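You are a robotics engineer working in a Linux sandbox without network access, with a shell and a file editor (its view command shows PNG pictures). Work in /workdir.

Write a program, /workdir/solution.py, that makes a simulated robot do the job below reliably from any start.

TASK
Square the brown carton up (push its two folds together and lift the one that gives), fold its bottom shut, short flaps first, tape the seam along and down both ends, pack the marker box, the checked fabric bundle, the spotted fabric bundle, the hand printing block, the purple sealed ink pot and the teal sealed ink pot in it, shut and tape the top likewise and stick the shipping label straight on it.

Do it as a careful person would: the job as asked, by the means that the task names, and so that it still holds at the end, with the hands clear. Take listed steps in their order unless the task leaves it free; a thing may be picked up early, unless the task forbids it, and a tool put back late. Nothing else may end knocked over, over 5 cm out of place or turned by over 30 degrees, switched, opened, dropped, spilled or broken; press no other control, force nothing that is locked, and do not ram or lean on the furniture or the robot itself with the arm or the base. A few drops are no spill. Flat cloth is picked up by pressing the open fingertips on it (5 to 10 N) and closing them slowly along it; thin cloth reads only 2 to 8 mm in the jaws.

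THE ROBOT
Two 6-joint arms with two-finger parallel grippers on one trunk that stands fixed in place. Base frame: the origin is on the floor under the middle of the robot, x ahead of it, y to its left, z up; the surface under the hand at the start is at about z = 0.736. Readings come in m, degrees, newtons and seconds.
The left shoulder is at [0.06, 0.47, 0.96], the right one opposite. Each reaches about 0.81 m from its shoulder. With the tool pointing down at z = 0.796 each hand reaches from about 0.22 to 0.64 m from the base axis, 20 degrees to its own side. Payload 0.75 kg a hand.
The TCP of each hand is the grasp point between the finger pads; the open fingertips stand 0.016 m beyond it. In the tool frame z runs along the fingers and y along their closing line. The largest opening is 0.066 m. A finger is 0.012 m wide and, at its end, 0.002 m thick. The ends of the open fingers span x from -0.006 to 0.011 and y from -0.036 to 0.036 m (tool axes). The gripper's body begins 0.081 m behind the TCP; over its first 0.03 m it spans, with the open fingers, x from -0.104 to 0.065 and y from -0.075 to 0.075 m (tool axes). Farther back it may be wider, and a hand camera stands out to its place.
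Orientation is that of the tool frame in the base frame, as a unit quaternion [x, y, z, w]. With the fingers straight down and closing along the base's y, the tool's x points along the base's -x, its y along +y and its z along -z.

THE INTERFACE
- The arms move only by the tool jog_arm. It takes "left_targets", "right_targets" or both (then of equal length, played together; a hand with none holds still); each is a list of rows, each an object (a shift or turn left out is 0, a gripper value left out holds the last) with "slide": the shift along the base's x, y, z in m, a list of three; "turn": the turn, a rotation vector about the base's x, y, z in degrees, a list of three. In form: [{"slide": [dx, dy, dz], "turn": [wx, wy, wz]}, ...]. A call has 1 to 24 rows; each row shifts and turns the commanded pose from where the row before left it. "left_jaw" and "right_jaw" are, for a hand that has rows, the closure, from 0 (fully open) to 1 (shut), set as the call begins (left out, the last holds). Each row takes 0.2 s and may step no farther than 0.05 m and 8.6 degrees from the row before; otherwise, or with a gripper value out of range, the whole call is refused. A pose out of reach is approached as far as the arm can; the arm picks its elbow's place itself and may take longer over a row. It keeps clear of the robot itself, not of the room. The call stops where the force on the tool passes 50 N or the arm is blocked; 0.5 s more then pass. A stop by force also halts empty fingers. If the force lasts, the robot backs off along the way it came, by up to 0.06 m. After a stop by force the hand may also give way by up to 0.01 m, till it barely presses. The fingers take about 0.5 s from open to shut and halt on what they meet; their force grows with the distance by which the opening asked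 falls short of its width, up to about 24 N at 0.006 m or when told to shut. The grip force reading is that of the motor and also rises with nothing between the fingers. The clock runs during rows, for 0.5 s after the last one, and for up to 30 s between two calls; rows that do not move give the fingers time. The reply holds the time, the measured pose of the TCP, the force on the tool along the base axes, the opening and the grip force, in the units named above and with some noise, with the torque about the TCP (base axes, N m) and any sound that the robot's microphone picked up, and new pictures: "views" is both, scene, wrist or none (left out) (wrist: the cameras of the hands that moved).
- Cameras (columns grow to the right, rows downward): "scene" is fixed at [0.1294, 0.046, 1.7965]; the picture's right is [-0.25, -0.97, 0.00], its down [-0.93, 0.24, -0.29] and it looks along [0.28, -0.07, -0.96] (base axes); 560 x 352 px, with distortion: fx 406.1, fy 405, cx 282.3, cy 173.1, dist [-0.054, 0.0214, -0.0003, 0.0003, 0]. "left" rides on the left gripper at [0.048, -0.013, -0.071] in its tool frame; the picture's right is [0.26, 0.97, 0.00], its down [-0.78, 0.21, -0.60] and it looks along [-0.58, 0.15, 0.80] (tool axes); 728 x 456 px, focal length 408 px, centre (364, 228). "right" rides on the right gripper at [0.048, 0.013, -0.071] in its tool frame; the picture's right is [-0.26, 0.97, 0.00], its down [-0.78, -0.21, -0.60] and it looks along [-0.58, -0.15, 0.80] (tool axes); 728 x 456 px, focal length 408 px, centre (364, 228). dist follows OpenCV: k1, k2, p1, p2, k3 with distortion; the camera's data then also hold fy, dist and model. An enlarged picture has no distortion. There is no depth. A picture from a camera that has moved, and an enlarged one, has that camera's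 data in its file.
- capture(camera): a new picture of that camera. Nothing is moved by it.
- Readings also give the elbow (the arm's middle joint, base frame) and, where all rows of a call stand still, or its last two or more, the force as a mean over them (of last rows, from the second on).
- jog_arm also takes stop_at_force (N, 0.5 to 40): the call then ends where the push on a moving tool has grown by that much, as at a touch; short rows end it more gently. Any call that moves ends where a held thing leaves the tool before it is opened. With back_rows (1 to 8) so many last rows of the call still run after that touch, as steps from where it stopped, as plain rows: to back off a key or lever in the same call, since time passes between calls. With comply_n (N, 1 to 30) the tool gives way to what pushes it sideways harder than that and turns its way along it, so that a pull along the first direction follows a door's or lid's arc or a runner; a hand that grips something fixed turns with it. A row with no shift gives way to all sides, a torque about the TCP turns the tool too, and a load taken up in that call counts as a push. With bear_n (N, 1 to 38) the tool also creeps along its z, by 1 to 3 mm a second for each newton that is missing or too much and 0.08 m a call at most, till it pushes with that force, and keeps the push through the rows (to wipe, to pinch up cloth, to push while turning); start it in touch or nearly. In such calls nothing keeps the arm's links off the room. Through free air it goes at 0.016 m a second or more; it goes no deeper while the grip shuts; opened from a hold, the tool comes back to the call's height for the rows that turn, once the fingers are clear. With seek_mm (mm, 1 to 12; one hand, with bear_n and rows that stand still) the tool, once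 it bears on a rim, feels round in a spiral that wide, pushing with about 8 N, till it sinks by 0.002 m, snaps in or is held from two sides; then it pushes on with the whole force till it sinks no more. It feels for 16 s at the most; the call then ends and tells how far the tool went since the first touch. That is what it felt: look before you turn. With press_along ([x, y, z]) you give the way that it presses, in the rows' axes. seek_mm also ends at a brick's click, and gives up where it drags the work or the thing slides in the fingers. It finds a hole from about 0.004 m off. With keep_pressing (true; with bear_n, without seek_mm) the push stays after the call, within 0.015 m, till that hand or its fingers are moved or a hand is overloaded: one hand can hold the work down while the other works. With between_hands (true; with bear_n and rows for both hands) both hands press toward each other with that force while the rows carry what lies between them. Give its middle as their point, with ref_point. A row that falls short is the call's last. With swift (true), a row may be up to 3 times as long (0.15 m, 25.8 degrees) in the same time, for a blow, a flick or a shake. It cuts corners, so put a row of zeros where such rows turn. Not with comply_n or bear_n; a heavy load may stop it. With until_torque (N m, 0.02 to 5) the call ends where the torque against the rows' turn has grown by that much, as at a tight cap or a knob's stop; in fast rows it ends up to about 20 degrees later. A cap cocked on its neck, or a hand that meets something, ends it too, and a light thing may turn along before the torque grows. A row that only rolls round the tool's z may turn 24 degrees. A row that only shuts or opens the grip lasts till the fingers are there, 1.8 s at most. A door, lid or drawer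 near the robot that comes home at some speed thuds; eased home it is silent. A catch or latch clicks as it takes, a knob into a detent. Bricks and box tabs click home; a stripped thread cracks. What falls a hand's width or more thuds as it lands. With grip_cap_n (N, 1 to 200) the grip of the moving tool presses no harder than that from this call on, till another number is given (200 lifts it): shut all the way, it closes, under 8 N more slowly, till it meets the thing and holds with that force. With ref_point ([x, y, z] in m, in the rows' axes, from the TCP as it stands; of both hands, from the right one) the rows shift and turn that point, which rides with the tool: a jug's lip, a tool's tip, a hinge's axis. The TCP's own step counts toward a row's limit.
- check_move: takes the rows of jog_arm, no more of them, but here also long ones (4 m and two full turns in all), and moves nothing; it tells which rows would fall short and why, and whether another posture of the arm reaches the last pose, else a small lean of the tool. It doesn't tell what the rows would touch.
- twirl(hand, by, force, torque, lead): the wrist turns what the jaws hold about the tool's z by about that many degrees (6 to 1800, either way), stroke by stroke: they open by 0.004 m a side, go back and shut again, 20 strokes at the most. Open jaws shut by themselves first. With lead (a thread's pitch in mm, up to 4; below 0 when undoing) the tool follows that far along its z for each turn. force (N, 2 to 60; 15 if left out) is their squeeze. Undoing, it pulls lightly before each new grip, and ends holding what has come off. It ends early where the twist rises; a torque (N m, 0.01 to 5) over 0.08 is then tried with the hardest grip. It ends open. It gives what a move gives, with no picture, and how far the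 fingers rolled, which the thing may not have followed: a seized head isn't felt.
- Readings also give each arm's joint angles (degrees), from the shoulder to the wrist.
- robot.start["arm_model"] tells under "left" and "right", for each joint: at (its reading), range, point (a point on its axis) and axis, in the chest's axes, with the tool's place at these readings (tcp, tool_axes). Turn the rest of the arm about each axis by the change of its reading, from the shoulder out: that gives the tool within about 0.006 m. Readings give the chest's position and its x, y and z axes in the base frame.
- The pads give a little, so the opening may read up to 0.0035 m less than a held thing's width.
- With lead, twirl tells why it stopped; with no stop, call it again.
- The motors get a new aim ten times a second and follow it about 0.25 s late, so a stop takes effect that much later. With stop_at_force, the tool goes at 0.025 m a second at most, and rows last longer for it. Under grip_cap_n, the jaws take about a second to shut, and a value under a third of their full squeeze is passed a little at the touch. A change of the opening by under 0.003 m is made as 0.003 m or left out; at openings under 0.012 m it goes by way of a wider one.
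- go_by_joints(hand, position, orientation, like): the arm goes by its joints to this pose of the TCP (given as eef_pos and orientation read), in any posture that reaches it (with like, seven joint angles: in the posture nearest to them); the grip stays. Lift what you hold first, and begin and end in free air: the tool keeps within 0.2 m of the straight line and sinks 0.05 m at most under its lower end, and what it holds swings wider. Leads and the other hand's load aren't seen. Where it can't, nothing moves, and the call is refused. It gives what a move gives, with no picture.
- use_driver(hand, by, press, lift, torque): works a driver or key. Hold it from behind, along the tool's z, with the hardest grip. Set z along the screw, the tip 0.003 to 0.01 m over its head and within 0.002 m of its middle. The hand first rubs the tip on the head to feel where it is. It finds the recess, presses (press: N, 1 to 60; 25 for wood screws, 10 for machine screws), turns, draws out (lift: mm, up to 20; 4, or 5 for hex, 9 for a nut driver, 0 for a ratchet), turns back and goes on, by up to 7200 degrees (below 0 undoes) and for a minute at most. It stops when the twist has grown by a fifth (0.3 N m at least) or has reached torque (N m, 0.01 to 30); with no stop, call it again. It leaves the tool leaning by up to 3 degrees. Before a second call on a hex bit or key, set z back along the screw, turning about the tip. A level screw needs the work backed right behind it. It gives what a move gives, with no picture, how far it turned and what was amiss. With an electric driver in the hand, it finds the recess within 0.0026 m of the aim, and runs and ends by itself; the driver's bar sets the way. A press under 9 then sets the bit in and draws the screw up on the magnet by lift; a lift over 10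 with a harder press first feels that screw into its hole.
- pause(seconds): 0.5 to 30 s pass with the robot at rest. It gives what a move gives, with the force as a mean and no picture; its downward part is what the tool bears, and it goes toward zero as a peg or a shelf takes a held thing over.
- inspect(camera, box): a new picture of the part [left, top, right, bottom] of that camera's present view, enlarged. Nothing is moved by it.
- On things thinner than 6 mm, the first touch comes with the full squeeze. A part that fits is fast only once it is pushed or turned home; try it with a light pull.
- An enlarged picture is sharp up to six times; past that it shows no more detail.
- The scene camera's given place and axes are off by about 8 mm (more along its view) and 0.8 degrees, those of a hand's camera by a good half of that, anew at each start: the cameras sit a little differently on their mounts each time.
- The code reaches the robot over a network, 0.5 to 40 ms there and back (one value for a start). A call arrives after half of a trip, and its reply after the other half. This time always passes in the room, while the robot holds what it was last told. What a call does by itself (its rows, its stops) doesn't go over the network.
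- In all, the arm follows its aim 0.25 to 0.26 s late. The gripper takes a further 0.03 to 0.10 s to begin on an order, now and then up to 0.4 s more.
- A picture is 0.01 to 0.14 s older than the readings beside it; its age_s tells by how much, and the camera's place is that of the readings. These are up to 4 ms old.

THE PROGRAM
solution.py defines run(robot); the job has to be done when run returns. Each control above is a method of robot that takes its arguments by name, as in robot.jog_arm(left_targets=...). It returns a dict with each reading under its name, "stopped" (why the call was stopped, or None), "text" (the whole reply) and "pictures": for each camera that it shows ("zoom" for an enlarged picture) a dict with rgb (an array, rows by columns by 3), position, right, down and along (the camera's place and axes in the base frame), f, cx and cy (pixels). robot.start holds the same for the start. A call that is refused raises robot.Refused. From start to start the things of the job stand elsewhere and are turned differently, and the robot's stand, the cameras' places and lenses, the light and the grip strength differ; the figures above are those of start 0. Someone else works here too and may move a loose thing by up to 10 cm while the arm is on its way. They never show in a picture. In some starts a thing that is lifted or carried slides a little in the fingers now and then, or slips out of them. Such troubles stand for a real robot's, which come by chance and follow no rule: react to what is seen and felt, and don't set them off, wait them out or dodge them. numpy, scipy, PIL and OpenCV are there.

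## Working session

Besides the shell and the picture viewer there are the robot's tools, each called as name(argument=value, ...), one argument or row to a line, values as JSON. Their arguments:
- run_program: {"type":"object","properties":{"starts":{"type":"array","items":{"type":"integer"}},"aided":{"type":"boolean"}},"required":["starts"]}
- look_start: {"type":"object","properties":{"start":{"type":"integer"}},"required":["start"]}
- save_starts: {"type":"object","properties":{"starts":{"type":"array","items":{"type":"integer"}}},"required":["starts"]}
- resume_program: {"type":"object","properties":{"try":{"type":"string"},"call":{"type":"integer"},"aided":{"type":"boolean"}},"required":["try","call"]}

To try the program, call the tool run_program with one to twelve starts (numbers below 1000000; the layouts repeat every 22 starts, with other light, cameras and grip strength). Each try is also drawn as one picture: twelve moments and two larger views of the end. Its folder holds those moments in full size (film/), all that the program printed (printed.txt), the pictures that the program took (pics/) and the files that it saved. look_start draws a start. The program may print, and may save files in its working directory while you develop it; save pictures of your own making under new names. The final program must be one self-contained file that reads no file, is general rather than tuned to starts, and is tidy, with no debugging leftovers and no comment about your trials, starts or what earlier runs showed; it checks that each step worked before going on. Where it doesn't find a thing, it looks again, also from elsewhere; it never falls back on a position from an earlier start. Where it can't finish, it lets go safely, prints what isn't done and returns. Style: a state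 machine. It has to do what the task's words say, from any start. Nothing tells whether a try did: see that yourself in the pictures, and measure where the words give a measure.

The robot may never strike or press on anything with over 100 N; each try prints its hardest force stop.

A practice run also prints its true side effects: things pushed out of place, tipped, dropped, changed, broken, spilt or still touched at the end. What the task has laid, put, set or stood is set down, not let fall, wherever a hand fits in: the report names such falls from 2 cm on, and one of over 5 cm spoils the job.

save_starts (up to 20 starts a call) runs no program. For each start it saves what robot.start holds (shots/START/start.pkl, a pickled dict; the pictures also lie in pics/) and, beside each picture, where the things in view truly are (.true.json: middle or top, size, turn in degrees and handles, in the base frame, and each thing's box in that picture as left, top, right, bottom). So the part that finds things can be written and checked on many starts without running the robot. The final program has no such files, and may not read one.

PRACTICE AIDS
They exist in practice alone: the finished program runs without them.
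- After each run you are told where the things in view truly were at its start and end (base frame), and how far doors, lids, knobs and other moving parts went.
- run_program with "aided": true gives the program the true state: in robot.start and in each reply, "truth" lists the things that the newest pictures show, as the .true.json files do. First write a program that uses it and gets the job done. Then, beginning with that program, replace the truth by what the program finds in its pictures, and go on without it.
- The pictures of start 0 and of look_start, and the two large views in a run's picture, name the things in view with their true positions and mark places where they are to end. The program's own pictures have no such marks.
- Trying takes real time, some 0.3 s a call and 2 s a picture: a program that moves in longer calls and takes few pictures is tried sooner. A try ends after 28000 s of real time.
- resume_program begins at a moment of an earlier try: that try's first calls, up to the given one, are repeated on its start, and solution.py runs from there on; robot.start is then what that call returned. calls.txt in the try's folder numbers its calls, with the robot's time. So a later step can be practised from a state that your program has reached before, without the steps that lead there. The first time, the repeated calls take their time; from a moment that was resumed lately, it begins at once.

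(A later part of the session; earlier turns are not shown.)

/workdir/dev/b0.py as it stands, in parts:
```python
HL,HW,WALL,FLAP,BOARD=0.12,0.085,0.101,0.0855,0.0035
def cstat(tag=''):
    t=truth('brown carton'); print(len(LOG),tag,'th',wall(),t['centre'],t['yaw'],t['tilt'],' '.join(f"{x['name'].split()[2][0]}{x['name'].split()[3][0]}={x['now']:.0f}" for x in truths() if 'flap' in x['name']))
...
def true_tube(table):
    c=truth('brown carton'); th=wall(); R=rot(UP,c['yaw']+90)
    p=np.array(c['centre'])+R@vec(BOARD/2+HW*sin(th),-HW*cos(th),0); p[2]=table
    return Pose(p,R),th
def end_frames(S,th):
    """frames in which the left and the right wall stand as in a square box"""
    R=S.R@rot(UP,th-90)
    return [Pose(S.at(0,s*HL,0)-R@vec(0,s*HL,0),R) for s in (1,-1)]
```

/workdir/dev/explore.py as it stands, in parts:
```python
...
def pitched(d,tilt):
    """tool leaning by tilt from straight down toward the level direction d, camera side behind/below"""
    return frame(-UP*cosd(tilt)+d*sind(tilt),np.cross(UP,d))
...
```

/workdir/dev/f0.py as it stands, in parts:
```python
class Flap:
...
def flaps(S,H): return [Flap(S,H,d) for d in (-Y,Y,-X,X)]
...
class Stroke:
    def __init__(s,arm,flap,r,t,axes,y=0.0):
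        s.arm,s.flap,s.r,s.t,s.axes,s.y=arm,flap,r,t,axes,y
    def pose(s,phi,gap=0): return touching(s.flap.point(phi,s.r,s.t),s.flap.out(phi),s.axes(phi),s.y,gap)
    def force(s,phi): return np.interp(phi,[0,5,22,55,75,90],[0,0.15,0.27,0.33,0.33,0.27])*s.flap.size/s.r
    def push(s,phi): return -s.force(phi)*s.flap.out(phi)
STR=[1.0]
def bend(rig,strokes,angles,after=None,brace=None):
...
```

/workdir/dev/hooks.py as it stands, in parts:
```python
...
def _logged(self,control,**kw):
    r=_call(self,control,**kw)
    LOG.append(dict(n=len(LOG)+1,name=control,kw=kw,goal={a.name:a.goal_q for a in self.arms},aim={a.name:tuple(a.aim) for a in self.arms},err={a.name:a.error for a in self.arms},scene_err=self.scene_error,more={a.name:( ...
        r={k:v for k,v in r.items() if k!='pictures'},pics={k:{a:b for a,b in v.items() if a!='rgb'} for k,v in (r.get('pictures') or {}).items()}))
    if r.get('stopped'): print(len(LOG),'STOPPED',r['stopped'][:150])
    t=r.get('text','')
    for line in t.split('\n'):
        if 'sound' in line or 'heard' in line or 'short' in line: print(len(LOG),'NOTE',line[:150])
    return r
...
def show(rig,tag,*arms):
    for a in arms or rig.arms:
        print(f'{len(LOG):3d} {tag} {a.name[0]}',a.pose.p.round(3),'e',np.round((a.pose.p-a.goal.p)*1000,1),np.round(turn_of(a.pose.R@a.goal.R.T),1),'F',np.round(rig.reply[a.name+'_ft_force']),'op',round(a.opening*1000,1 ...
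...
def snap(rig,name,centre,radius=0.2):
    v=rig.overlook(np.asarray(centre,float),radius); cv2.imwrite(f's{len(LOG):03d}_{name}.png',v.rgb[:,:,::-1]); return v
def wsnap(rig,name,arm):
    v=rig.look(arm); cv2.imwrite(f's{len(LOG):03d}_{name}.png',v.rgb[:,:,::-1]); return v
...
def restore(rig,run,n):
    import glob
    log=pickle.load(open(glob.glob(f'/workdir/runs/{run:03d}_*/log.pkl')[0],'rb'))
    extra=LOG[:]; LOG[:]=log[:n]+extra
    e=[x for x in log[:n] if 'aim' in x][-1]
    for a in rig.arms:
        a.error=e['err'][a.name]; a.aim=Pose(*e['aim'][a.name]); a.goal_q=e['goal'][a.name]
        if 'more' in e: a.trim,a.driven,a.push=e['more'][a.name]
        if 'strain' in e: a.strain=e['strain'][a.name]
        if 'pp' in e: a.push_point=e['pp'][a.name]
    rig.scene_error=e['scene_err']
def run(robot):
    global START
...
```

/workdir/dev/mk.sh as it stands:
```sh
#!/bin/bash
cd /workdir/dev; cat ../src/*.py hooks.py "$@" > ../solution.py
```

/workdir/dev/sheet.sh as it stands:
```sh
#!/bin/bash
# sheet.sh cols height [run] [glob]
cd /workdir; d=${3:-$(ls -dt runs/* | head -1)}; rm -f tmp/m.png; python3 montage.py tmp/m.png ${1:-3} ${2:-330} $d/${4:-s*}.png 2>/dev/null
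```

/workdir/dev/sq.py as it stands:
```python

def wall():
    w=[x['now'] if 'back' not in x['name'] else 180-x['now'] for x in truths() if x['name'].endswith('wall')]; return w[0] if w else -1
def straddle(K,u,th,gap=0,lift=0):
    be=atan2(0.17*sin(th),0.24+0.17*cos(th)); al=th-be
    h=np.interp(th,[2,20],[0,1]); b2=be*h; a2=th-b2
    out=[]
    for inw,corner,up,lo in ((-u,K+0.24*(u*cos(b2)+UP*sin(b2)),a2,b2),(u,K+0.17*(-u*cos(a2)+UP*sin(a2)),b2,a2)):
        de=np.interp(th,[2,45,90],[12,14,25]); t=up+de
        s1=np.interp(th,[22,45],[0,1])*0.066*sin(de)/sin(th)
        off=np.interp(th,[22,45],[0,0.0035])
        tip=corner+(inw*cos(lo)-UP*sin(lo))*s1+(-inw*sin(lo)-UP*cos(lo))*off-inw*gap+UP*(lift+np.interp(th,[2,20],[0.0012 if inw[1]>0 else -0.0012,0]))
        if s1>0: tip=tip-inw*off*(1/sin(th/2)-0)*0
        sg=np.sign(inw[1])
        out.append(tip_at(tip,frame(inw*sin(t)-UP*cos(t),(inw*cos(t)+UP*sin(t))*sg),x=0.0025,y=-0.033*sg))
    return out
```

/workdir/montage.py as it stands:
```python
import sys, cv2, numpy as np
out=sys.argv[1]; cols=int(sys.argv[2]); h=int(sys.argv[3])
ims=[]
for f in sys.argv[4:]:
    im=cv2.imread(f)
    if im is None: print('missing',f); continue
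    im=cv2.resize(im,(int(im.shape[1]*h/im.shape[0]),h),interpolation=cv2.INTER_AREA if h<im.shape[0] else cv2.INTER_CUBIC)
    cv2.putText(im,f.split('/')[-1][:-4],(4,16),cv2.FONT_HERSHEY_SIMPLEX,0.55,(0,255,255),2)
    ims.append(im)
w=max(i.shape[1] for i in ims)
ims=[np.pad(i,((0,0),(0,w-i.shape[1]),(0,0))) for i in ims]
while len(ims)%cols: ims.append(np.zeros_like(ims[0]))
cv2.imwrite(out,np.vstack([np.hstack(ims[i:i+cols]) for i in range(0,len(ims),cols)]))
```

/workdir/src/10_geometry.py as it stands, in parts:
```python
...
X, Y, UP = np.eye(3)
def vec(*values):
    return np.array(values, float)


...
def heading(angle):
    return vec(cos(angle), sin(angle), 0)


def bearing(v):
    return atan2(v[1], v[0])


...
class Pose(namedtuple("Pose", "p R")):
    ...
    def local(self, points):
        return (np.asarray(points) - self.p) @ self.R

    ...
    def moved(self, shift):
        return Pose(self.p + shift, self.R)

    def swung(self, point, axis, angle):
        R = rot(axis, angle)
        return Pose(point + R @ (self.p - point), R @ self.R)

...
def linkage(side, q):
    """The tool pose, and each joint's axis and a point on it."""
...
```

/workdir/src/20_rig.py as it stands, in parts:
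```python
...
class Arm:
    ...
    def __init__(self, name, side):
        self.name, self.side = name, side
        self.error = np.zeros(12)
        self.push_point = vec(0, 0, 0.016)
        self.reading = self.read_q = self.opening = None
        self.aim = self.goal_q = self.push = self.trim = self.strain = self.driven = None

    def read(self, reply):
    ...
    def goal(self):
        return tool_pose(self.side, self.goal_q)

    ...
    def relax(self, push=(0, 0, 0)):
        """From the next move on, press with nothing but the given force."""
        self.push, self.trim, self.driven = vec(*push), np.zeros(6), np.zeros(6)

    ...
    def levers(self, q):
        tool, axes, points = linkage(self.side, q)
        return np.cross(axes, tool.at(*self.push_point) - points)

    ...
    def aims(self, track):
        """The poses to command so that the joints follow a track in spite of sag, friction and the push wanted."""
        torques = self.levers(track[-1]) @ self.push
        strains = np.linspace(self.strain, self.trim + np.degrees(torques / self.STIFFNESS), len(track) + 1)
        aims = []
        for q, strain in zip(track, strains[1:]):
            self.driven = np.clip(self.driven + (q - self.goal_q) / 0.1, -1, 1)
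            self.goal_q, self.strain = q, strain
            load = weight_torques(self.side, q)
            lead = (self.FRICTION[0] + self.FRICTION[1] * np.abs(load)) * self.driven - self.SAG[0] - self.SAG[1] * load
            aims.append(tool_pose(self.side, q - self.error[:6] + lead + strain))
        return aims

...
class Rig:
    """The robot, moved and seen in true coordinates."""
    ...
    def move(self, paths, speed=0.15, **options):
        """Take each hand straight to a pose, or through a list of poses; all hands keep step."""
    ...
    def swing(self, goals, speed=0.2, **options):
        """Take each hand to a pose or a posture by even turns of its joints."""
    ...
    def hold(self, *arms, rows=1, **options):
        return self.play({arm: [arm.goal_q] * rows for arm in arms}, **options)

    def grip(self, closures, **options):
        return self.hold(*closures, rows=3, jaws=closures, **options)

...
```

```bash
cd /workdir/dev; python3 - <<'EOF'
p='/workdir/src/20_rig.py'; s=open(p).read()
s=s.replace("self.aim = self.goal_q = self.push = self.trim = self.strain = self.driven = None","self.aim = self.goal_q = self.push = self.twist = self.trim = self.strain = self.driven = None")
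s=s.replace("self.push, self.trim, self.driven = vec(*push), np.zeros(6), np.zeros(6)","self.push, self.twist, self.trim, self.driven = vec(*push), np.zeros(3), np.zeros(6), np.zeros(6)")
s=s.replace("torques = self.levers(track[-1]) @ self.push\n","torques = self.levers(track[-1]) @ self.push + linkage(self.side, track[-1])[1] @ self.twist\n")
open(p,'w').write(s)
p='hooks.py'; s=open(p).read()
s=s.replace("pp={a.name:a.push_point for a in self.arms},","pp={a.name:a.push_point for a in self.arms},tw={a.name:a.twist for a in self.arms},")
s=s.replace("        if 'pp' in e: a.push_point=e['pp'][a.name]\n","        if 'pp' in e: a.push_point=e['pp'][a.name]\n        if 'tw' in e: a.twist=e['tw'][a.name]\n")
open(p,'w').write(s)
EOF
cat > f2.py <<'EOF'

def main(robot):
    rig=Rig(robot); restore(rig,48,118); L,R=rig.arms; table=0.736; H=WALL+FLAP
    STR[0]=1.25
    snap(rig,'start',vec(0.39,-0.1,0.93),0.2)
    S,th=true_tube(table); lf,rf,bf,ff=flaps(S,H); lf=Flap(end_frames(S,th)[0],H,-Y); rf=Flap(end_frames(S,th)[1],H,Y)
    print(S.p,bearing(S.R[:,0]),th)
    def see(tag,name=None):
        snap(rig,name or str(tag),S.p+UP*0.2,0.2); cstat(tag); T=true_tube(table)[0]; print('    box',np.round(S.local(T.p)*1000)[:2],round(bearing(T.R[:,0])-bearing(S.R[:,0])))
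    sr=Stroke(R,rf,0.06,0.02,lambda p:pitched(S.R@Y,60))
    P=sr.pose(0,0.02); rig.swing({R:P.moved(UP*0.05)},jaws={R:1}); rig.move({R:[P,sr.pose(0,0.003)]},speed=0.08)
    bend(rig,[sr],(15,30,45,60,75,90),None,L); L.relax(); rig.hold(L); see('both'); P=L.goal
    L.push_point=P.local(ff.hinge); L.push=-UP*6; L.twist=ff.axis*0.5
    rig.move({L:P.swung(ff.hinge,ff.axis,20)},speed=0.04); show(rig,'lev',L); L.twist=ff.axis*0.6
    rig.move({L:P.swung(ff.hinge,ff.axis,42)},speed=0.04); see(42); show(rig,'lev',L)
    R.relax(); rig.move({R:[R.goal.moved(S.R@vec(0,-0.01,0.03)),R.goal.moved(S.R@vec(0,-0.08,0.08))]},speed=0.08); see('off')
    sb=Stroke(R,bf,0.068,-0.045,lambda p:pitched(S.R@Y,55),y=-0.019)
    P=sb.pose(0,0.012); rig.move({R:[P.moved(S.R@vec(0,-0.09,0.02)),P]},jaws={R:0.45},speed=0.08); rig.move({R:sb.pose(0,0.002)},speed=0.04); see('fork')
    STR[0]=1.2
    bend(rig,[sb],(15,30,45),None,L); see('b45')
    bend(rig,[sb],(60,75,90),None,L); see('b90')
    wsnap(rig,'r',R); wsnap(rig,'l',L)
EOF
./mk.sh sq.py b0.py f0.py f2.py
```

```text
(no output)
```

resume_program(
  try="048_start0",
  call=118,
  aided=true,
)

```text
start 0: the program ran to its end; ended at 188 s after 32 calls; force stops 0; side effects: kit carton is still touched; kit carton back bottom is still touched; kit carton front bottom is still touched; picture: runs/049_start0/film.png
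truly, at the start (base frame, m): brown carton middle [0.433, 0.046, 0.738], turned -90.0 degrees; marker box middle [0.609, 0.271, 0.746], turned -94.0 degrees; brown carton inside top [0.388, 0.047, 0.824], turned -90.0 degrees; checked fabric bundle middle [0.354, 0.337, 0.752], turned -85.0 degrees; spotted fabric bundle middle [0.499, 0.336, 0.752], turned -85.0 degrees; hand printing block middle [0.509, 0.236, 0.757], turned -82.0 degrees; sealed ink pot middle [0.329, 0.237, 0.756], turned -70.0 degrees; sealed ink pot middle [0.419, 0.237, 0.756], turned -70.0 degrees; shipping label middle [0.425, -0.494, 0.811], turned -90.0 degrees; brown carton back bottom flap middle [0.338, -0.123, 0.747], turned to 0.0 degrees (shut 90.0, open 0.0); brown carton front bottom flap middle [0.339, 0.047, 0.738], turned to 0.0 degrees (shut 90.0, open 0.0); brown carton left bottom flap middle [0.343, 0.082, 0.744], turned to 0.0 degrees (shut 90.0, open 0.0); brown carton back wall middle [0.432, -0.123, 0.747], turned to 178.0 degrees (shut 90.0, open 0.0); tissue paper pack middle [0.555, 0.531, 0.751], turned -88.0 degrees; brown carton left wall middle [0.433, 0.082, 0.744], turned to 2.0 degrees (shut 90.0, open 0.0); brown carton back top flap middle [0.526, -0.124, 0.747], turned to 0.0 degrees (shut 90.0, open 0.0)
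truly, at the end (base frame, m): brown carton middle [0.305, -0.134, 0.872], turned -78.0 degrees; marker box middle [0.609, 0.271, 0.746], turned -94.0 degrees; brown carton inside top [0.39, -0.116, 0.917], turned -78.0 degrees; checked fabric bundle middle [0.354, 0.337, 0.752], turned -85.0 degrees; spotted fabric bundle middle [0.499, 0.336, 0.752], turned -85.0 degrees; hand printing block middle [0.509, 0.236, 0.757], turned -82.0 degrees; sealed ink pot middle [0.329, 0.237, 0.756], turned -70.0 degrees; sealed ink pot middle [0.419, 0.237, 0.756], turned -70.0 degrees; shipping label middle [0.425, -0.494, 0.811], turned -90.0 degrees; brown carton right bottom flap middle [0.405, -0.192, 0.919], turned to 89.7 degrees (shut 90.0, open 0.0); brown carton back bottom flap middle [0.432, -0.104, 0.923], turned to 90.0 degrees (shut 90.0, open 0.0); brown carton left bottom flap middle [0.374, -0.037, 0.919], turned to 89.7 degrees (shut 90.0, open 0.0); brown carton front bottom flap middle [0.332, -0.128, 0.955], turned to 40.7 degrees (shut 90.0, open 0.0); brown carton right wall middle [0.414, -0.234, 0.872], turned to 91.1 degrees (shut 90.0, open 0.0); brown carton left wall middle [0.365, 0.005, 0.872], turned to 91.1 degrees (shut 90.0, open 0.0); brown carton back wall middle [0.474, -0.095, 0.872], turned to 88.9 degrees (shut 90.0, open 0.0)
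truly, parts that move: brown carton back bottom flap turns from 90 (shut) to 0 (open) degrees: 0 at the start, -1.2 to 90 on the way, 90 at the end; brown carton front bottom flap turns from 90 (shut) to 0 (open) degrees: 0 at the start, -1.3 to 42.6 on the way, 40.7 at the end; brown carton left bottom flap turns from 90 (shut) to 0 (open) degrees: 0 at the start, 0 to 89.9 on the way, 89.7 at the end; brown carton back wall turns from 90 (shut) to 0 (open) degrees: 178 at the start, 87.7 to 178 on the way, 88.9 at the end; brown carton left wall turns from 90 (shut) to 0 (open) degrees: 2 at the start, 2 to 92.3 on the way, 91.1 at the end; brown carton back top flap turns from 90 (shut) to 0 (open) degrees: 0 at the start, -0.2 to 0 on the way, -0.2 at the end; brown carton right bottom flap turns from 90 (shut) to 0 (open) degrees: -0.6 at the start, -0.6 to 89.9 on the way, 89.7 at the end; brown carton right wall turns from 90 (shut) to 0 (open) degrees: 89.7 at the start, 89.4 to 92.2 on the way, 91.1 at the end
[ 0.396  -0.1105  0.736 ] 13.0 91.4
125 15 1.25 [-1.  0.  0.] [-0. -1.  1.]
126 30 1.21 [ 0.  0. -2.] [-3. -2.  2.]
127 45 1.12 [ 0. -1. -0.] [-2. -2.  2.]
128 60 1.09 [-0.  0. -3.] [-2. -3.  2.]
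129 75 0.96 [-0. -1. -2.] [ 0. -1.  1.]
130 90 0.88 [ 3. -2.  5.] [ 1. -1.  0.]
132 both th 92.2 [0.315, -0.13, 0.872] -75.0 90 rb=83 fb=-1 lb=83 bb=-1
    box [3. 5.] 2
133 lev l [ 0.297 -0.051  0.94 ] e [-0.4 -0.2 -1.2] [ 0.3  0.4 -0.2] F [-8. 14. 11.] op 3.7
135 42 th 90.8 [0.316, -0.13, 0.872] -74.0 90 rb=90 lb=89 fb=40 bb=-1
    box [4. 5.] 3
135 lev l [ 0.302 -0.05   0.937] e [-1.5 -0.5 -2.2] [0.5 1.3 0.6] F [-8. 10.  9.] op 3.6
137 off th 90.7 [0.316, -0.13, 0.872] -74.0 90 lb=90 fb=41 rb=87 ft=-0 lt=-1
    box [4. 5.] 3
140 fork th 90.7 [0.316, -0.13, 0.872] -74.0 90 bb=0 lb=90 fb=42 rb=87
    box [4. 5.] 3
141 15 1.20 [ 2. -4. -1.] [  6.   4. -16.]
142 30 1.15 [ 3. -6. -1.] [  7.   3. -15.]
143 45 1.11 [ 2. -6. -3.] [  6.   3. -13.]
144 b45 th 90.9 [0.315, -0.131, 0.873] -75.0 90 rb=88 lb=89 bb=46 fb=43
    box [3. 3.] 2
145 60 1.04 [ 4. -8.  0.] [  3.   1. -10.]
146 75 1.06 [  9. -10.  14.] [-3. -0. -8.]
147 90 1.46 [ 4. -6. -2.] [-8. -2. -7.]
148 b90 th 91.1 [0.305, -0.134, 0.872] -78.0 90 rb=90 bb=90 lb=90 fb=41
    box [-7. -2.] -1
```

```bash
cd /workdir/dev; ./sheet.sh 3 330
```

```text
(no output)
```

View /workdir/tmp/m.png

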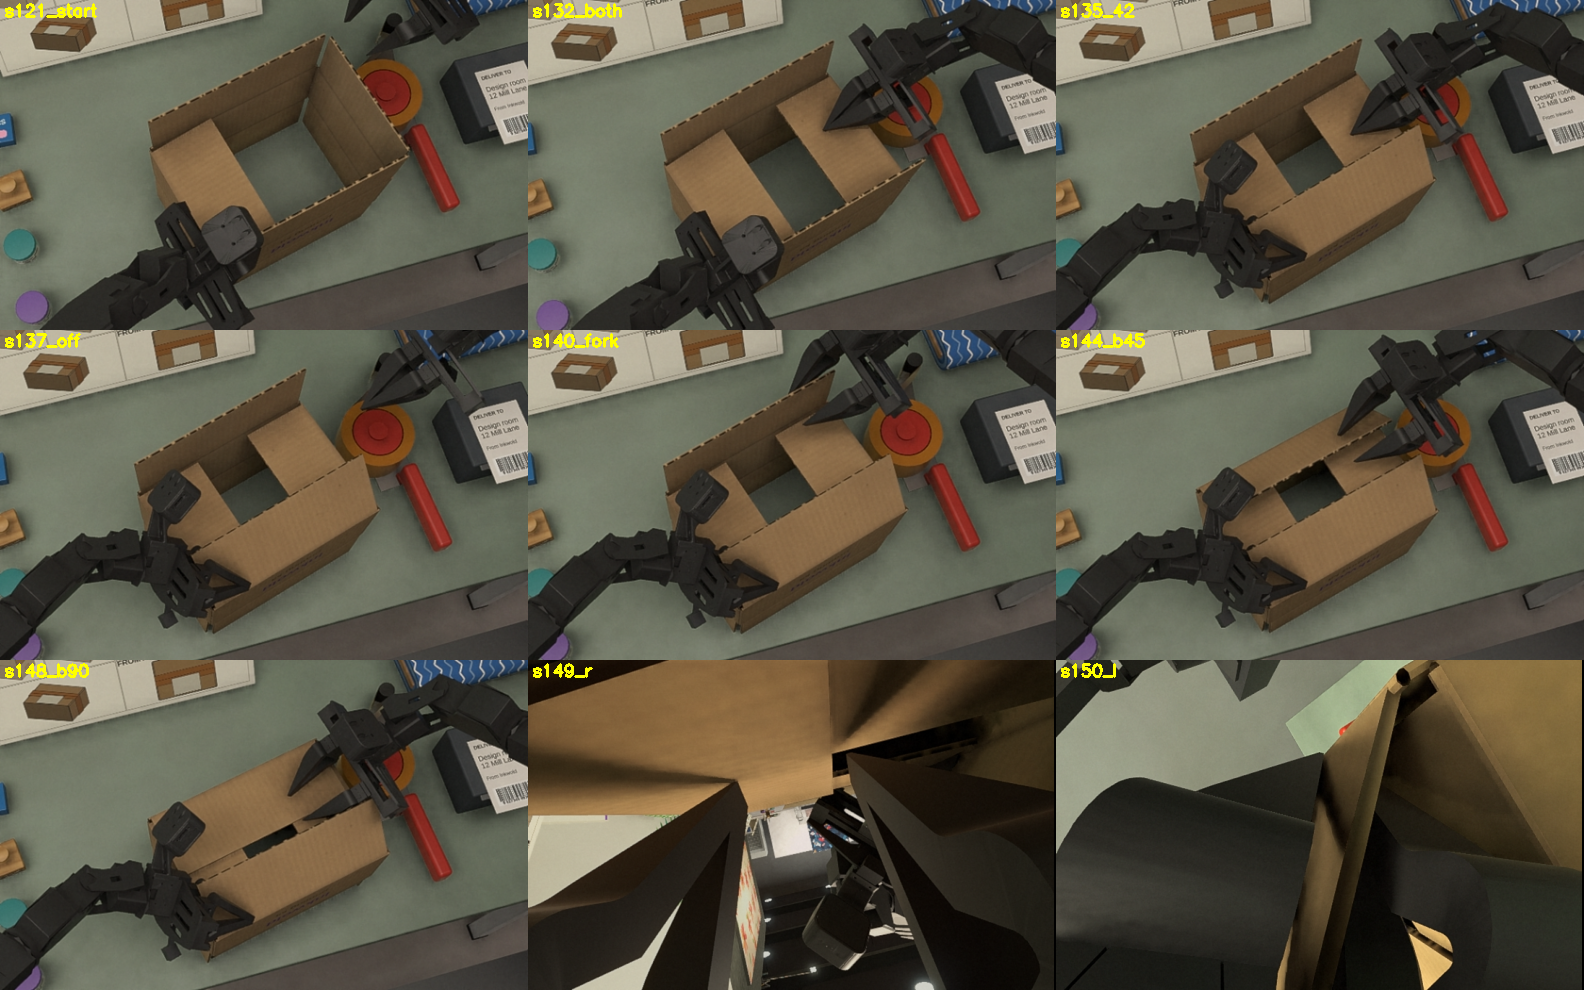

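```bash
cd /workdir/dev; cat > f3.py <<'EOF'

def main(robot):
    rig=Rig(robot); restore(rig,49,137); L,R=rig.arms; table=0.736; H=WALL+FLAP
    snap(rig,'start',vec(0.39,-0.1,0.93),0.2)
    S,th=true_tube(table); lf,rf,bf,ff=flaps(S,H)
    print(S.p,bearing(S.R[:,0]),th)
    def see(tag,name=None):
        snap(rig,name or str(tag),S.p+UP*0.2,0.2); cstat(tag); T=true_tube(table)[0]; print('    box',np.round(S.local(T.p)*1000)[:2],round(bearing(T.R[:,0])-bearing(S.R[:,0])))
    sb=Stroke(R,bf,0.062,-0.05,lambda p:pitched(S.R@heading(108),55))
    P=sb.pose(0,0.02); rig.move({R:[P.moved(S.R@vec(0,-0.06,0.04)),P]},speed=0.08); rig.move({R:sb.pose(0,0.006)},speed=0.04); see('fork'); print(R.q)
    STR[0]=1.1
    bend(rig,[sb],(15,30,45),None,L); see('b45')
    bend(rig,[sb],(60,75,90),None,L); see('b90')
    R.relax(-UP*18); L.relax(); rig.hold(L,R,rows=2); show(rig,'press')
    P=L.goal; rig.move({L:P.swung(ff.hinge,ff.axis,-22)},speed=0.05); rig.grip({L:0.45}); see('open')
    P=L.goal; rig.move({L:P.moved(-P.R[:,2]*0.09)},speed=0.08); see('out')
    sf=Stroke(L,ff,0.066,0.05,lambda p:pitched(-S.R@Y,35),y=-0.019)
    rig.move({L:[sf.pose(15,0.01).moved(S.R@vec(0,0.04,0.04)),sf.pose(15,0.01)]},speed=0.08); print(L.q)
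    STR[0]=0.7; bend(rig,[sf],(30,45),None,None); see('f45')
    STR[0]=1.1; bend(rig,[sf],(60,75,90),None,None); see('f90')
    L.relax(-UP*15); R.relax(); rig.hold(L,R,rows=2); rig.move({R:R.goal.moved(S.R@vec(0,-0.06,0.08))}); see('held'); show(rig,'held',L)
EOF
./mk.sh sq.py b0.py f0.py f3.py
```

```text
(no output)
```

resume_program(
  try="049_start0",
  call=137,
  aided=true,
)

```text
start 0: the program crashed; ended at 179 s after 3 calls; force stops 0; side effects: kit carton is still touched; kit carton front bottom is still touched; kit carton left bottom is still touched; picture: runs/050_start0/film.png
truly, at the start (base frame, m): brown carton middle [0.433, 0.046, 0.738], turned -90.0 degrees; marker box middle [0.609, 0.271, 0.746], turned -94.0 degrees; brown carton inside top [0.388, 0.047, 0.824], turned -90.0 degrees; checked fabric bundle middle [0.354, 0.337, 0.752], turned -85.0 degrees; spotted fabric bundle middle [0.499, 0.336, 0.752], turned -85.0 degrees; hand printing block middle [0.509, 0.236, 0.757], turned -82.0 degrees; sealed ink pot middle [0.329, 0.237, 0.756], turned -70.0 degrees; sealed ink pot middle [0.419, 0.237, 0.756], turned -70.0 degrees; shipping label middle [0.425, -0.494, 0.811], turned -90.0 degrees; brown carton back bottom flap middle [0.338, -0.123, 0.747], turned to 0.0 degrees (shut 90.0, open 0.0); brown carton front bottom flap middle [0.339, 0.047, 0.738], turned to 0.0 degrees (shut 90.0, open 0.0); brown carton left bottom flap middle [0.343, 0.082, 0.744], turned to 0.0 degrees (shut 90.0, open 0.0); brown carton back wall middle [0.432, -0.123, 0.747], turned to 178.0 degrees (shut 90.0, open 0.0); tissue paper pack middle [0.555, 0.531, 0.751], turned -88.0 degrees; brown carton left wall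 middle [0.433, 0.082, 0.744], turned to 2.0 degrees (shut 90.0, open 0.0); brown carton back top flap middle [0.526, -0.124, 0.747], turned to 0.0 degrees (shut 90.0, open 0.0)
truly, at the end (base frame, m): brown carton middle [0.316, -0.13, 0.872], turned -74.0 degrees; marker box middle [0.609, 0.271, 0.746], turned -94.0 degrees; brown carton inside top [0.399, -0.106, 0.917], turned -74.0 degrees; checked fabric bundle middle [0.354, 0.337, 0.752], turned -85.0 degrees; spotted fabric bundle middle [0.499, 0.336, 0.752], turned -85.0 degrees; hand printing block middle [0.509, 0.236, 0.757], turned -82.0 degrees; sealed ink pot middle [0.329, 0.237, 0.756], turned -70.0 degrees; sealed ink pot middle [0.419, 0.237, 0.756], turned -70.0 degrees; shipping label middle [0.425, -0.494, 0.811], turned -90.0 degrees; brown carton left bottom flap middle [0.378, -0.029, 0.919], turned to 89.5 degrees (shut 90.0, open 0.0); brown carton front bottom flap middle [0.343, -0.122, 0.955], turned to 41.1 degrees (shut 90.0, open 0.0); brown carton left wall middle [0.365, 0.012, 0.872], turned to 90.7 degrees (shut 90.0, open 0.0); brown carton right bottom flap middle [0.42, -0.181, 0.921], turned to 87.4 degrees (shut 90.0, open 0.0); brown carton right wall middle [0.432, -0.222, 0.872], turned to 90.7 degrees (shut 90.0, open 0.0); brown carton front top flap middle [0.315, -0.13, 0.778], turned to -0.4 degrees (shut 90.0, open 0.0); brown carton left top flap middle [0.365, 0.013, 0.782], turned to -1.3 degrees (shut 90.0, open 0.0)
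truly, parts that move: brown carton back bottom flap turns from 90 (shut) to 0 (open) degrees: 0 at the start, -1.2 to 0.7 on the way, -1.2 at the end; brown carton front bottom flap turns from 90 (shut) to 0 (open) degrees: 0 at the start, -1.3 to 41.1 on the way, 41.1 at the end; brown carton left bottom flap turns from 90 (shut) to 0 (open) degrees: 0 at the start, 0 to 89.5 on the way, 89.5 at the end; brown carton back wall turns from 90 (shut) to 0 (open) degrees: 178 at the start, 87.7 to 178 on the way, 89.2 at the end; brown carton left wall turns from 90 (shut) to 0 (open) degrees: 2 at the start, 2 to 92.3 on the way, 90.7 at the end; brown carton back top flap turns from 90 (shut) to 0 (open) degrees: 0 at the start, 0 to 0 on the way, 0 at the end; brown carton right bottom flap turns from 90 (shut) to 0 (open) degrees: -0.6 at the start, -0.6 to 89.9 on the way, 87.4 at the end; brown carton front top flap turns from 90 (shut) to 0 (open) degrees: 0.7 at the start, -0.4 to 1 on the way, -0.4 at the end
[ 0.3991 -0.1051  0.736 ] 16.0 90.7
Traceback (most recent call last):
  File "solution.py", line 661, in run
    try: main(robot)
         ~~~~^^^^^^^
  File "solution.py", line 760, in main
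    P=sb.pose(0,0.02); rig.move({R:[P.moved(S.R@vec(0,-0.06,0.04)),P]},speed=0.08); rig.move({R:sb.pose(0,0.006)},speed=0.04); see('fork'); print(R.q)
                       ~~~~~~~~^^^^^^^^^^^^^^^^^^^^^^^^^^^^^^^^^^^^^^^^^^^^^^^^^^^
  File "solution.py", line 402, in move
    raise Trouble(f"the {arm.name} hand cannot reach {np.round(pose.p, 2)}")
<run_path>.Trouble: the right hand cannot reach [ 0.54 -0.19  1.04]
```

```bash
cd /workdir/dev; ./sheet.sh 3 330
```

```text
(no output)
```

View /workdir/tmp/m.png

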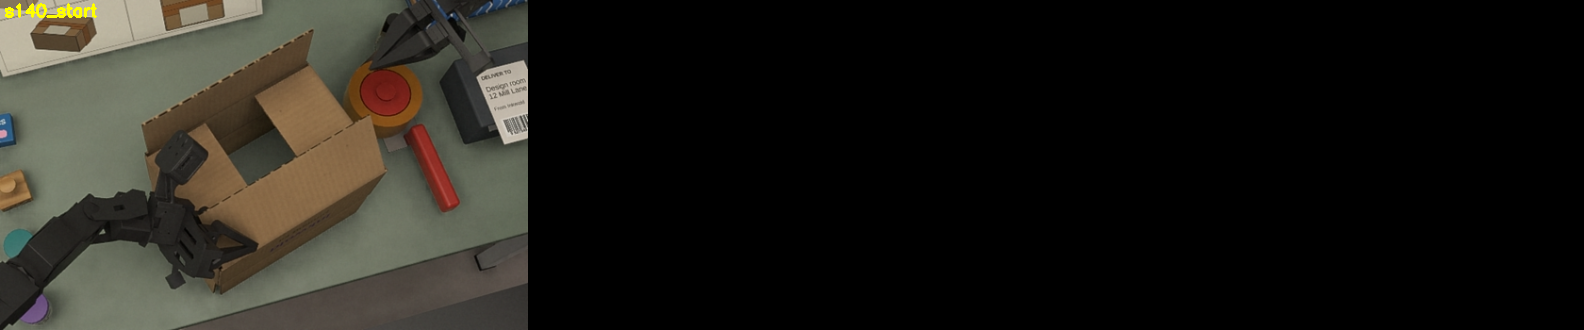

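```bash
cd /workdir/dev; python3 - <<'EOF'
s=open('f3.py').read()
s=s.replace("heading(108),55))","heading(90+p/6),55))").replace("P=sb.pose(0,0.02); rig.move({R:[P.moved(S.R@vec(0,-0.06,0.04)),P]},speed=0.08); rig.move({R:sb.pose(0,0.006)},speed=0.04)","sb.wedge=0.014; P=sb.pose(0,0.012); rig.move({R:[P.moved(S.R@vec(0,-0.06,0.04)),P]},speed=0.08); rig.move({R:sb.pose(0,0.002)},speed=0.04)")
open('f3.py','w').write(s)
s=open('f0.py').read()
s=s.replace("s.arm,s.flap,s.r,s.t,s.axes,s.y=arm,flap,r,t,axes,y","s.arm,s.flap,s.r,s.t,s.axes,s.y=arm,flap,r,t,axes,y; s.wedge=0").replace("s.y,gap)\n","s.y,gap+np.interp(phi,[0,28],[s.wedge,0]))\n")
open('f0.py','w').write(s)
EOF
./mk.sh sq.py b0.py f0.py f3.py
```

```text
(no output)
```

resume_program(
  try="049_start0",
  call=137,
  aided=true,
)

```text
start 0: the program ran to its end; ended at 207 s after 31 calls; force stops 0; side effects: kit carton back bottom is still touched; kit carton front bottom is still touched; picture: runs/051_start0/film.png
truly, at the start (base frame, m): brown carton middle [0.433, 0.046, 0.738], turned -90.0 degrees; marker box middle [0.609, 0.271, 0.746], turned -94.0 degrees; brown carton inside top [0.388, 0.047, 0.824], turned -90.0 degrees; checked fabric bundle middle [0.354, 0.337, 0.752], turned -85.0 degrees; spotted fabric bundle middle [0.499, 0.336, 0.752], turned -85.0 degrees; hand printing block middle [0.509, 0.236, 0.757], turned -82.0 degrees; sealed ink pot middle [0.329, 0.237, 0.756], turned -70.0 degrees; sealed ink pot middle [0.419, 0.237, 0.756], turned -70.0 degrees; shipping label middle [0.425, -0.494, 0.811], turned -90.0 degrees; brown carton back bottom flap middle [0.338, -0.123, 0.747], turned to 0.0 degrees (shut 90.0, open 0.0); brown carton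 front bottom flap middle [0.339, 0.047, 0.738], turned to 0.0 degrees (shut 90.0, open 0.0); brown carton left bottom flap middle [0.343, 0.082, 0.744], turned to 0.0 degrees (shut 90.0, open 0.0); brown carton back wall middle [0.432, -0.123, 0.747], turned to 178.0 degrees (shut 90.0, open 0.0); tissue paper pack middle [0.555, 0.531, 0.751], turned -88.0 degrees; brown carton left wall middle [0.433, 0.082, 0.744], turned to 2.0 degrees (shut 90.0, open 0.0); brown carton back top flap middle [0.526, -0.124, 0.747], turned to 0.0 degrees (shut 90.0, open 0.0)
truly, at the end (base frame, m): brown carton middle [0.321, -0.13, 0.872], turned -79.0 degrees; marker box middle [0.609, 0.271, 0.746], turned -94.0 degrees; brown carton inside top [0.407, -0.113, 0.917], turned -79.0 degrees; checked fabric bundle middle [0.354, 0.337, 0.752], turned -85.0 degrees; spotted fabric bundle middle [0.499, 0.336, 0.752], turned -85.0 degrees; hand printing block middle [0.509, 0.236, 0.757], turned -82.0 degrees; sealed ink pot middle [0.329, 0.237, 0.756], turned -70.0 degrees; sealed ink pot middle [0.419, 0.237, 0.756], turned -70.0 degrees; shipping label middle [0.425, -0.494, 0.811], turned -90.0 degrees; brown carton left bottom flap middle [0.392, -0.035, 0.919], turned to 90.0 degrees (shut 90.0, open 0.0); brown carton front bottom flap middle [0.364, -0.121, 0.922], turned to 90.3 degrees (shut 90.0, open 0.0); brown carton back bottom flap middle [0.449, -0.102, 0.922], turned to 90.3 degrees (shut 90.0, open 0.0); brown carton left wall middle [0.383, 0.008, 0.872], turned to 90.8 degrees (shut 90.0, open 0.0); brown carton right bottom flap middle [0.421, -0.189, 0.919], turned to 90.0 degrees (shut 90.0, open 0.0); brown carton back wall middle [0.491, -0.094, 0.872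], turned to 89.2 degrees (shut 90.0, open 0.0); brown carton right wall middle [0.43, -0.232, 0.872], turned to 90.8 degrees (shut 90.0, open 0.0)
truly, parts that move: brown carton back bottom flap turns from 90 (shut) to 0 (open) degrees: 0 at the start, -1.2 to 90.3 on the way, 90.3 at the end; brown carton front bottom flap turns from 90 (shut) to 0 (open) degrees: 0 at the start, 0 to 90.3 on the way, 90.3 at the end; brown carton left bottom flap turns from 90 (shut) to 0 (open) degrees: 0 at the start, 0 to 90 on the way, 90 at the end; brown carton back wall turns from 90 (shut) to 0 (open) degrees: 178 at the start, 89 to 178 on the way, 89.2 at the end; brown carton left wall turns from 90 (shut) to 0 (open) degrees: 2 at the start, 2 to 91 on the way, 90.8 at the end; brown carton back top flap turns from 90 (shut) to 0 (open) degrees: 0 at the start, 0 to 0 on the way, 0 at the end; brown carton right bottom flap turns from 90 (shut) to 0 (open) degrees: 87.4 at the start, 87.4 to 90 on the way, 90 at the end; brown carton right wall turns from 90 (shut) to 0 (open) degrees: 90.7 at the start, 90.7 to 91 on the way, 90.8 at the end
[ 0.3991 -0.1051  0.736 ] 16.0 90.7
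143 fork th 90.7 [0.316, -0.13, 0.872] -74.0 90 bb=2 lb=90 fb=42 rb=87 ft=-0
    box [0. 0.] 0
[ 19.4311  39.6281  58.7704  55.631   82.5126 -95.1374]
144 15 1.10 [-2. -5. -3.] [ 10.   5. -16.]
145 30 0.98 [-1. -4. -2.] [ 12.   5. -15.]
146 45 0.85 [ 0. -4. -0.] [ 10.   4. -14.]
147 b45 th 90.8 [0.314, -0.131, 0.873] -79.0 90 bb=37 lb=89 fb=42 rb=88
    box [-2. -8.] -5
148 60 0.76 [ 1. -4.  3.] [  7.   2. -10.]
149 75 0.75 [ 0. -2. -1.] [ 5.  2. -9.]
150 90 0.69 [-2. -1. -1.] [ 2.  0. -6.]
151 b90 th 90.8 [0.312, -0.132, 0.873] -79.0 90 rb=90 bb=90 lb=90 fb=40
    box [-5. -8.] -5
152 press l [ 0.304 -0.051  0.938] e [ 0.7 -1.1 -1.3] [-0.2 -0.5 -0.4] F [ 3. -4. -2.] op 3.4
152 press r [ 0.44  -0.158  0.94 ] e [-0.8 -1.5 -1.7] [-0.1  0.1  0. ] F [-2. -2. 18.] op 0.0
155 open th 90.8 [0.314, -0.131, 0.872] -79.0 90 rb=90 bb=90 fb=21 lb=90
    box [-2. -8.] -5
157 out th 90.8 [0.314, -0.131, 0.872] -79.0 90 rb=90 bb=90 fb=21 lb=90
    box [-2. -8.] -5
[ 61.6378  26.8646  69.1692   9.1201  50.2779 -16.0048]
159 30 0.70 [ 5. -1. -0.]
160 45 0.63 [ 0. -1.  3.]
161 f45 th 90.8 [0.32, -0.13, 0.872] -79.0 90 rb=90 bb=90 fb=39 lb=90
    box [ 4. -9.] -5
162 60 1.10 [ 4. -1. -4.]
163 75 0.99 [ 1. -0. -7.]
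164 90 0.82 [-2. -1. -0.]
165 f90 th 90.8 [0.321, -0.13, 0.872] -79.0 90 lb=90 rb=90 bb=90 fb=90
    box [ 5. -9.] -5
168 held th 90.8 [0.321, -0.13, 0.872] -79.0 90 lb=90 fb=90 bb=90 rb=90
    box [ 5. -9.] -5
168 held l [ 0.382 -0.051  0.944] e [-1.3 -1.  -0.2] [ 0.1 -0.  -0.4] F [-2.  1. 17.] op 36.0
```

```bash
cd /workdir/dev; ./sheet.sh 3 330
```

```text
(no output)
```

View /workdir/tmp/m.png

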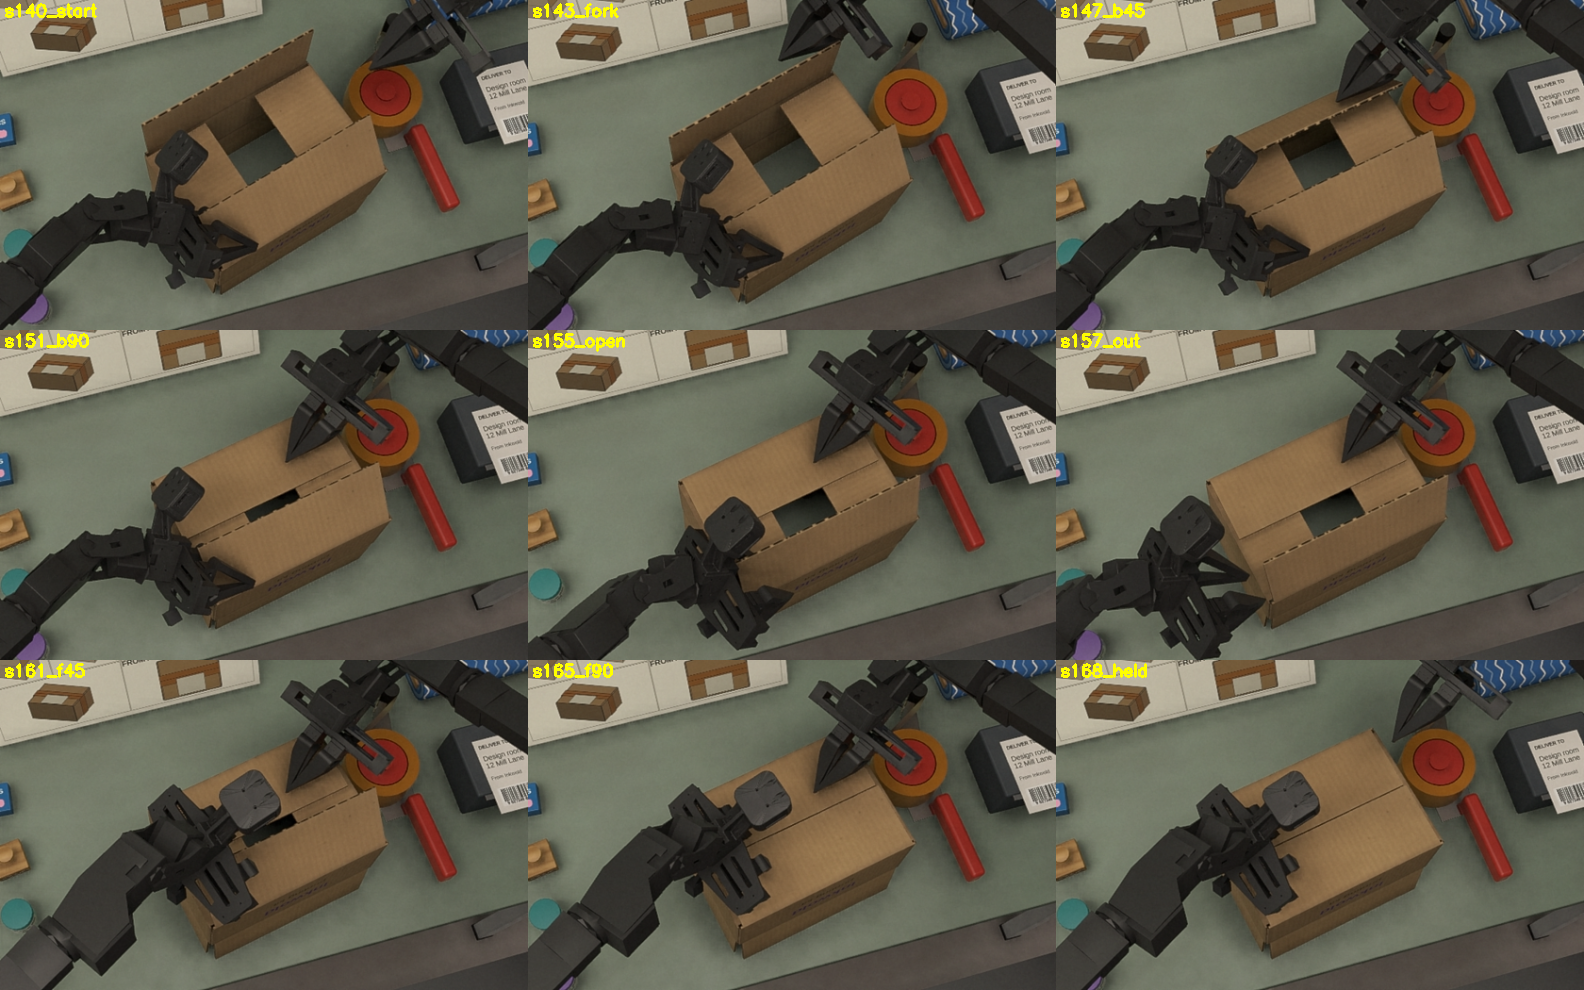

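```bash
cd /workdir; ls runs/015_start0 runs/016_start0 runs/017_start0 2>/dev/null | head -60; cd dev; ./sheet.sh 2 456 runs/015_start0 's*left*'
```

```text
runs/015_start0:
calls.txt
film.png
log.pkl
printed.txt
s033_above.png
s036_press.png
s038_drag.png
s040_drag.png
s041_drag.png
s043_lift.png
s045_lift.png
s047_lift.png
s048_end.png
solution.py

runs/016_start0:
calls.txt
film.png
log.pkl
printed.txt
s039_press.png
s041_drag.png
s043_lift.png
s047_press.png
s049_drag.png
solution.py

runs/017_start0:
calls.txt
film.png
log.pkl
printed.txt
s042_drag.png
s046_lift.png
s053_drag.png
s057_lift.png
s064_drag.png
s068_lift.png
s075_drag.png
s079_lift.png
solution.py
missing runs/015_start0/s*left*.png
```

View /workdir/tmp/m.png

```text
The path /workdir/tmp/m.png does not exist. Please provide a valid path.
```

```bash
cd /workdir; python3 montage.py tmp/m.png 2 456 runs/015_start0/s033_above.png runs/017_start0/s042_drag.png runs/017_start0/s053_drag.png runs/017_start0/s064_drag.png
```

```text
(no output)
```

View /workdir/tmp/m.png

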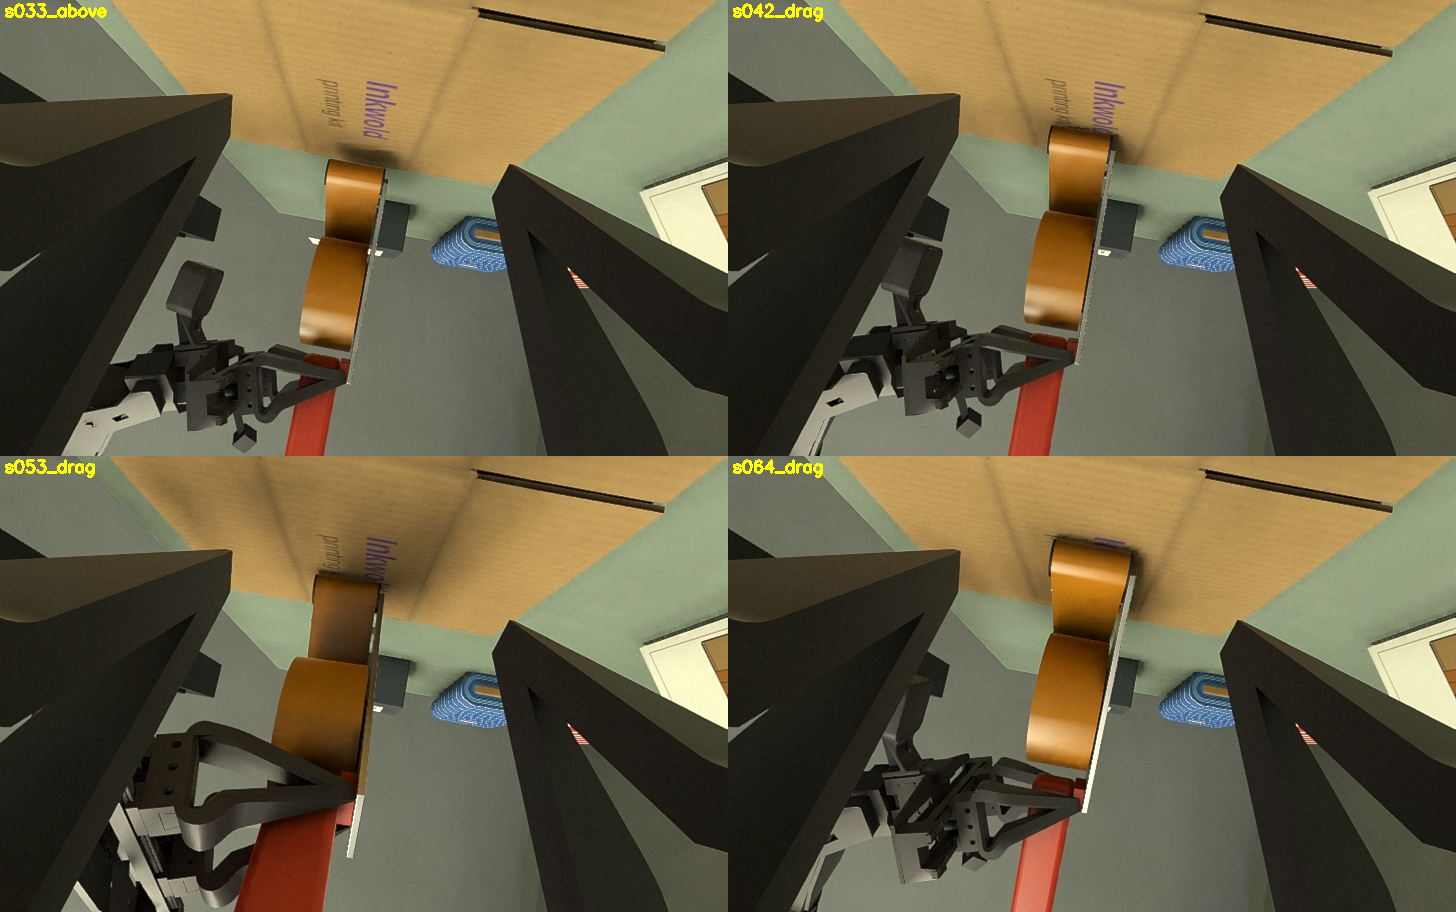

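```bash
cd /workdir; for r in 004 005 006 007 008 009 010 011 012 013 014; do echo $r $(ls runs/${r}_*/ | grep -v -e calls -e film -e log -e printed -e solution | tr '\n' ' ') $(ls runs/${r}_*/pics 2>/dev/null | grep -c png); done; df -h /workdir | tail -1; du -sh runs
```

```text
004 0
005 0
006 0
007 0
008 runs/008_start0/: sfm.pkl runs/008_start12/: sfm.pkl 0
009 errors.pkl shots.pkl 0
010 s009_in.png s010_l.png s011_r.png s014_th20.png s017_th70.png s020_th100.png s023_free.png 0
011 s011_in.png s015_th20.png 0
012 s012_in.png s016_th10.png s019_th20.png s022_th70.png s025_th100.png s028_free.png 0
013 s003_top.png s006_w0.png s009_w1.png s012_w2.png s015_w3.png s019_w4.png s023_w5.png 0
014 s008_grip.png s010_lift.png s012_lift.png s013_up.png s019_upright.png s020_upr.png s023_left.png s025_left.png 0
/dev/vda        252G  1.8G   80G   3% /
313M	runs
```

```bash
cd /workdir; python3 montage.py tmp/m.png 2 420 runs/013_start0/s003_top.png runs/013_start0/s00[69]* runs/013_start0/s015*
```

```text
(no output)
```

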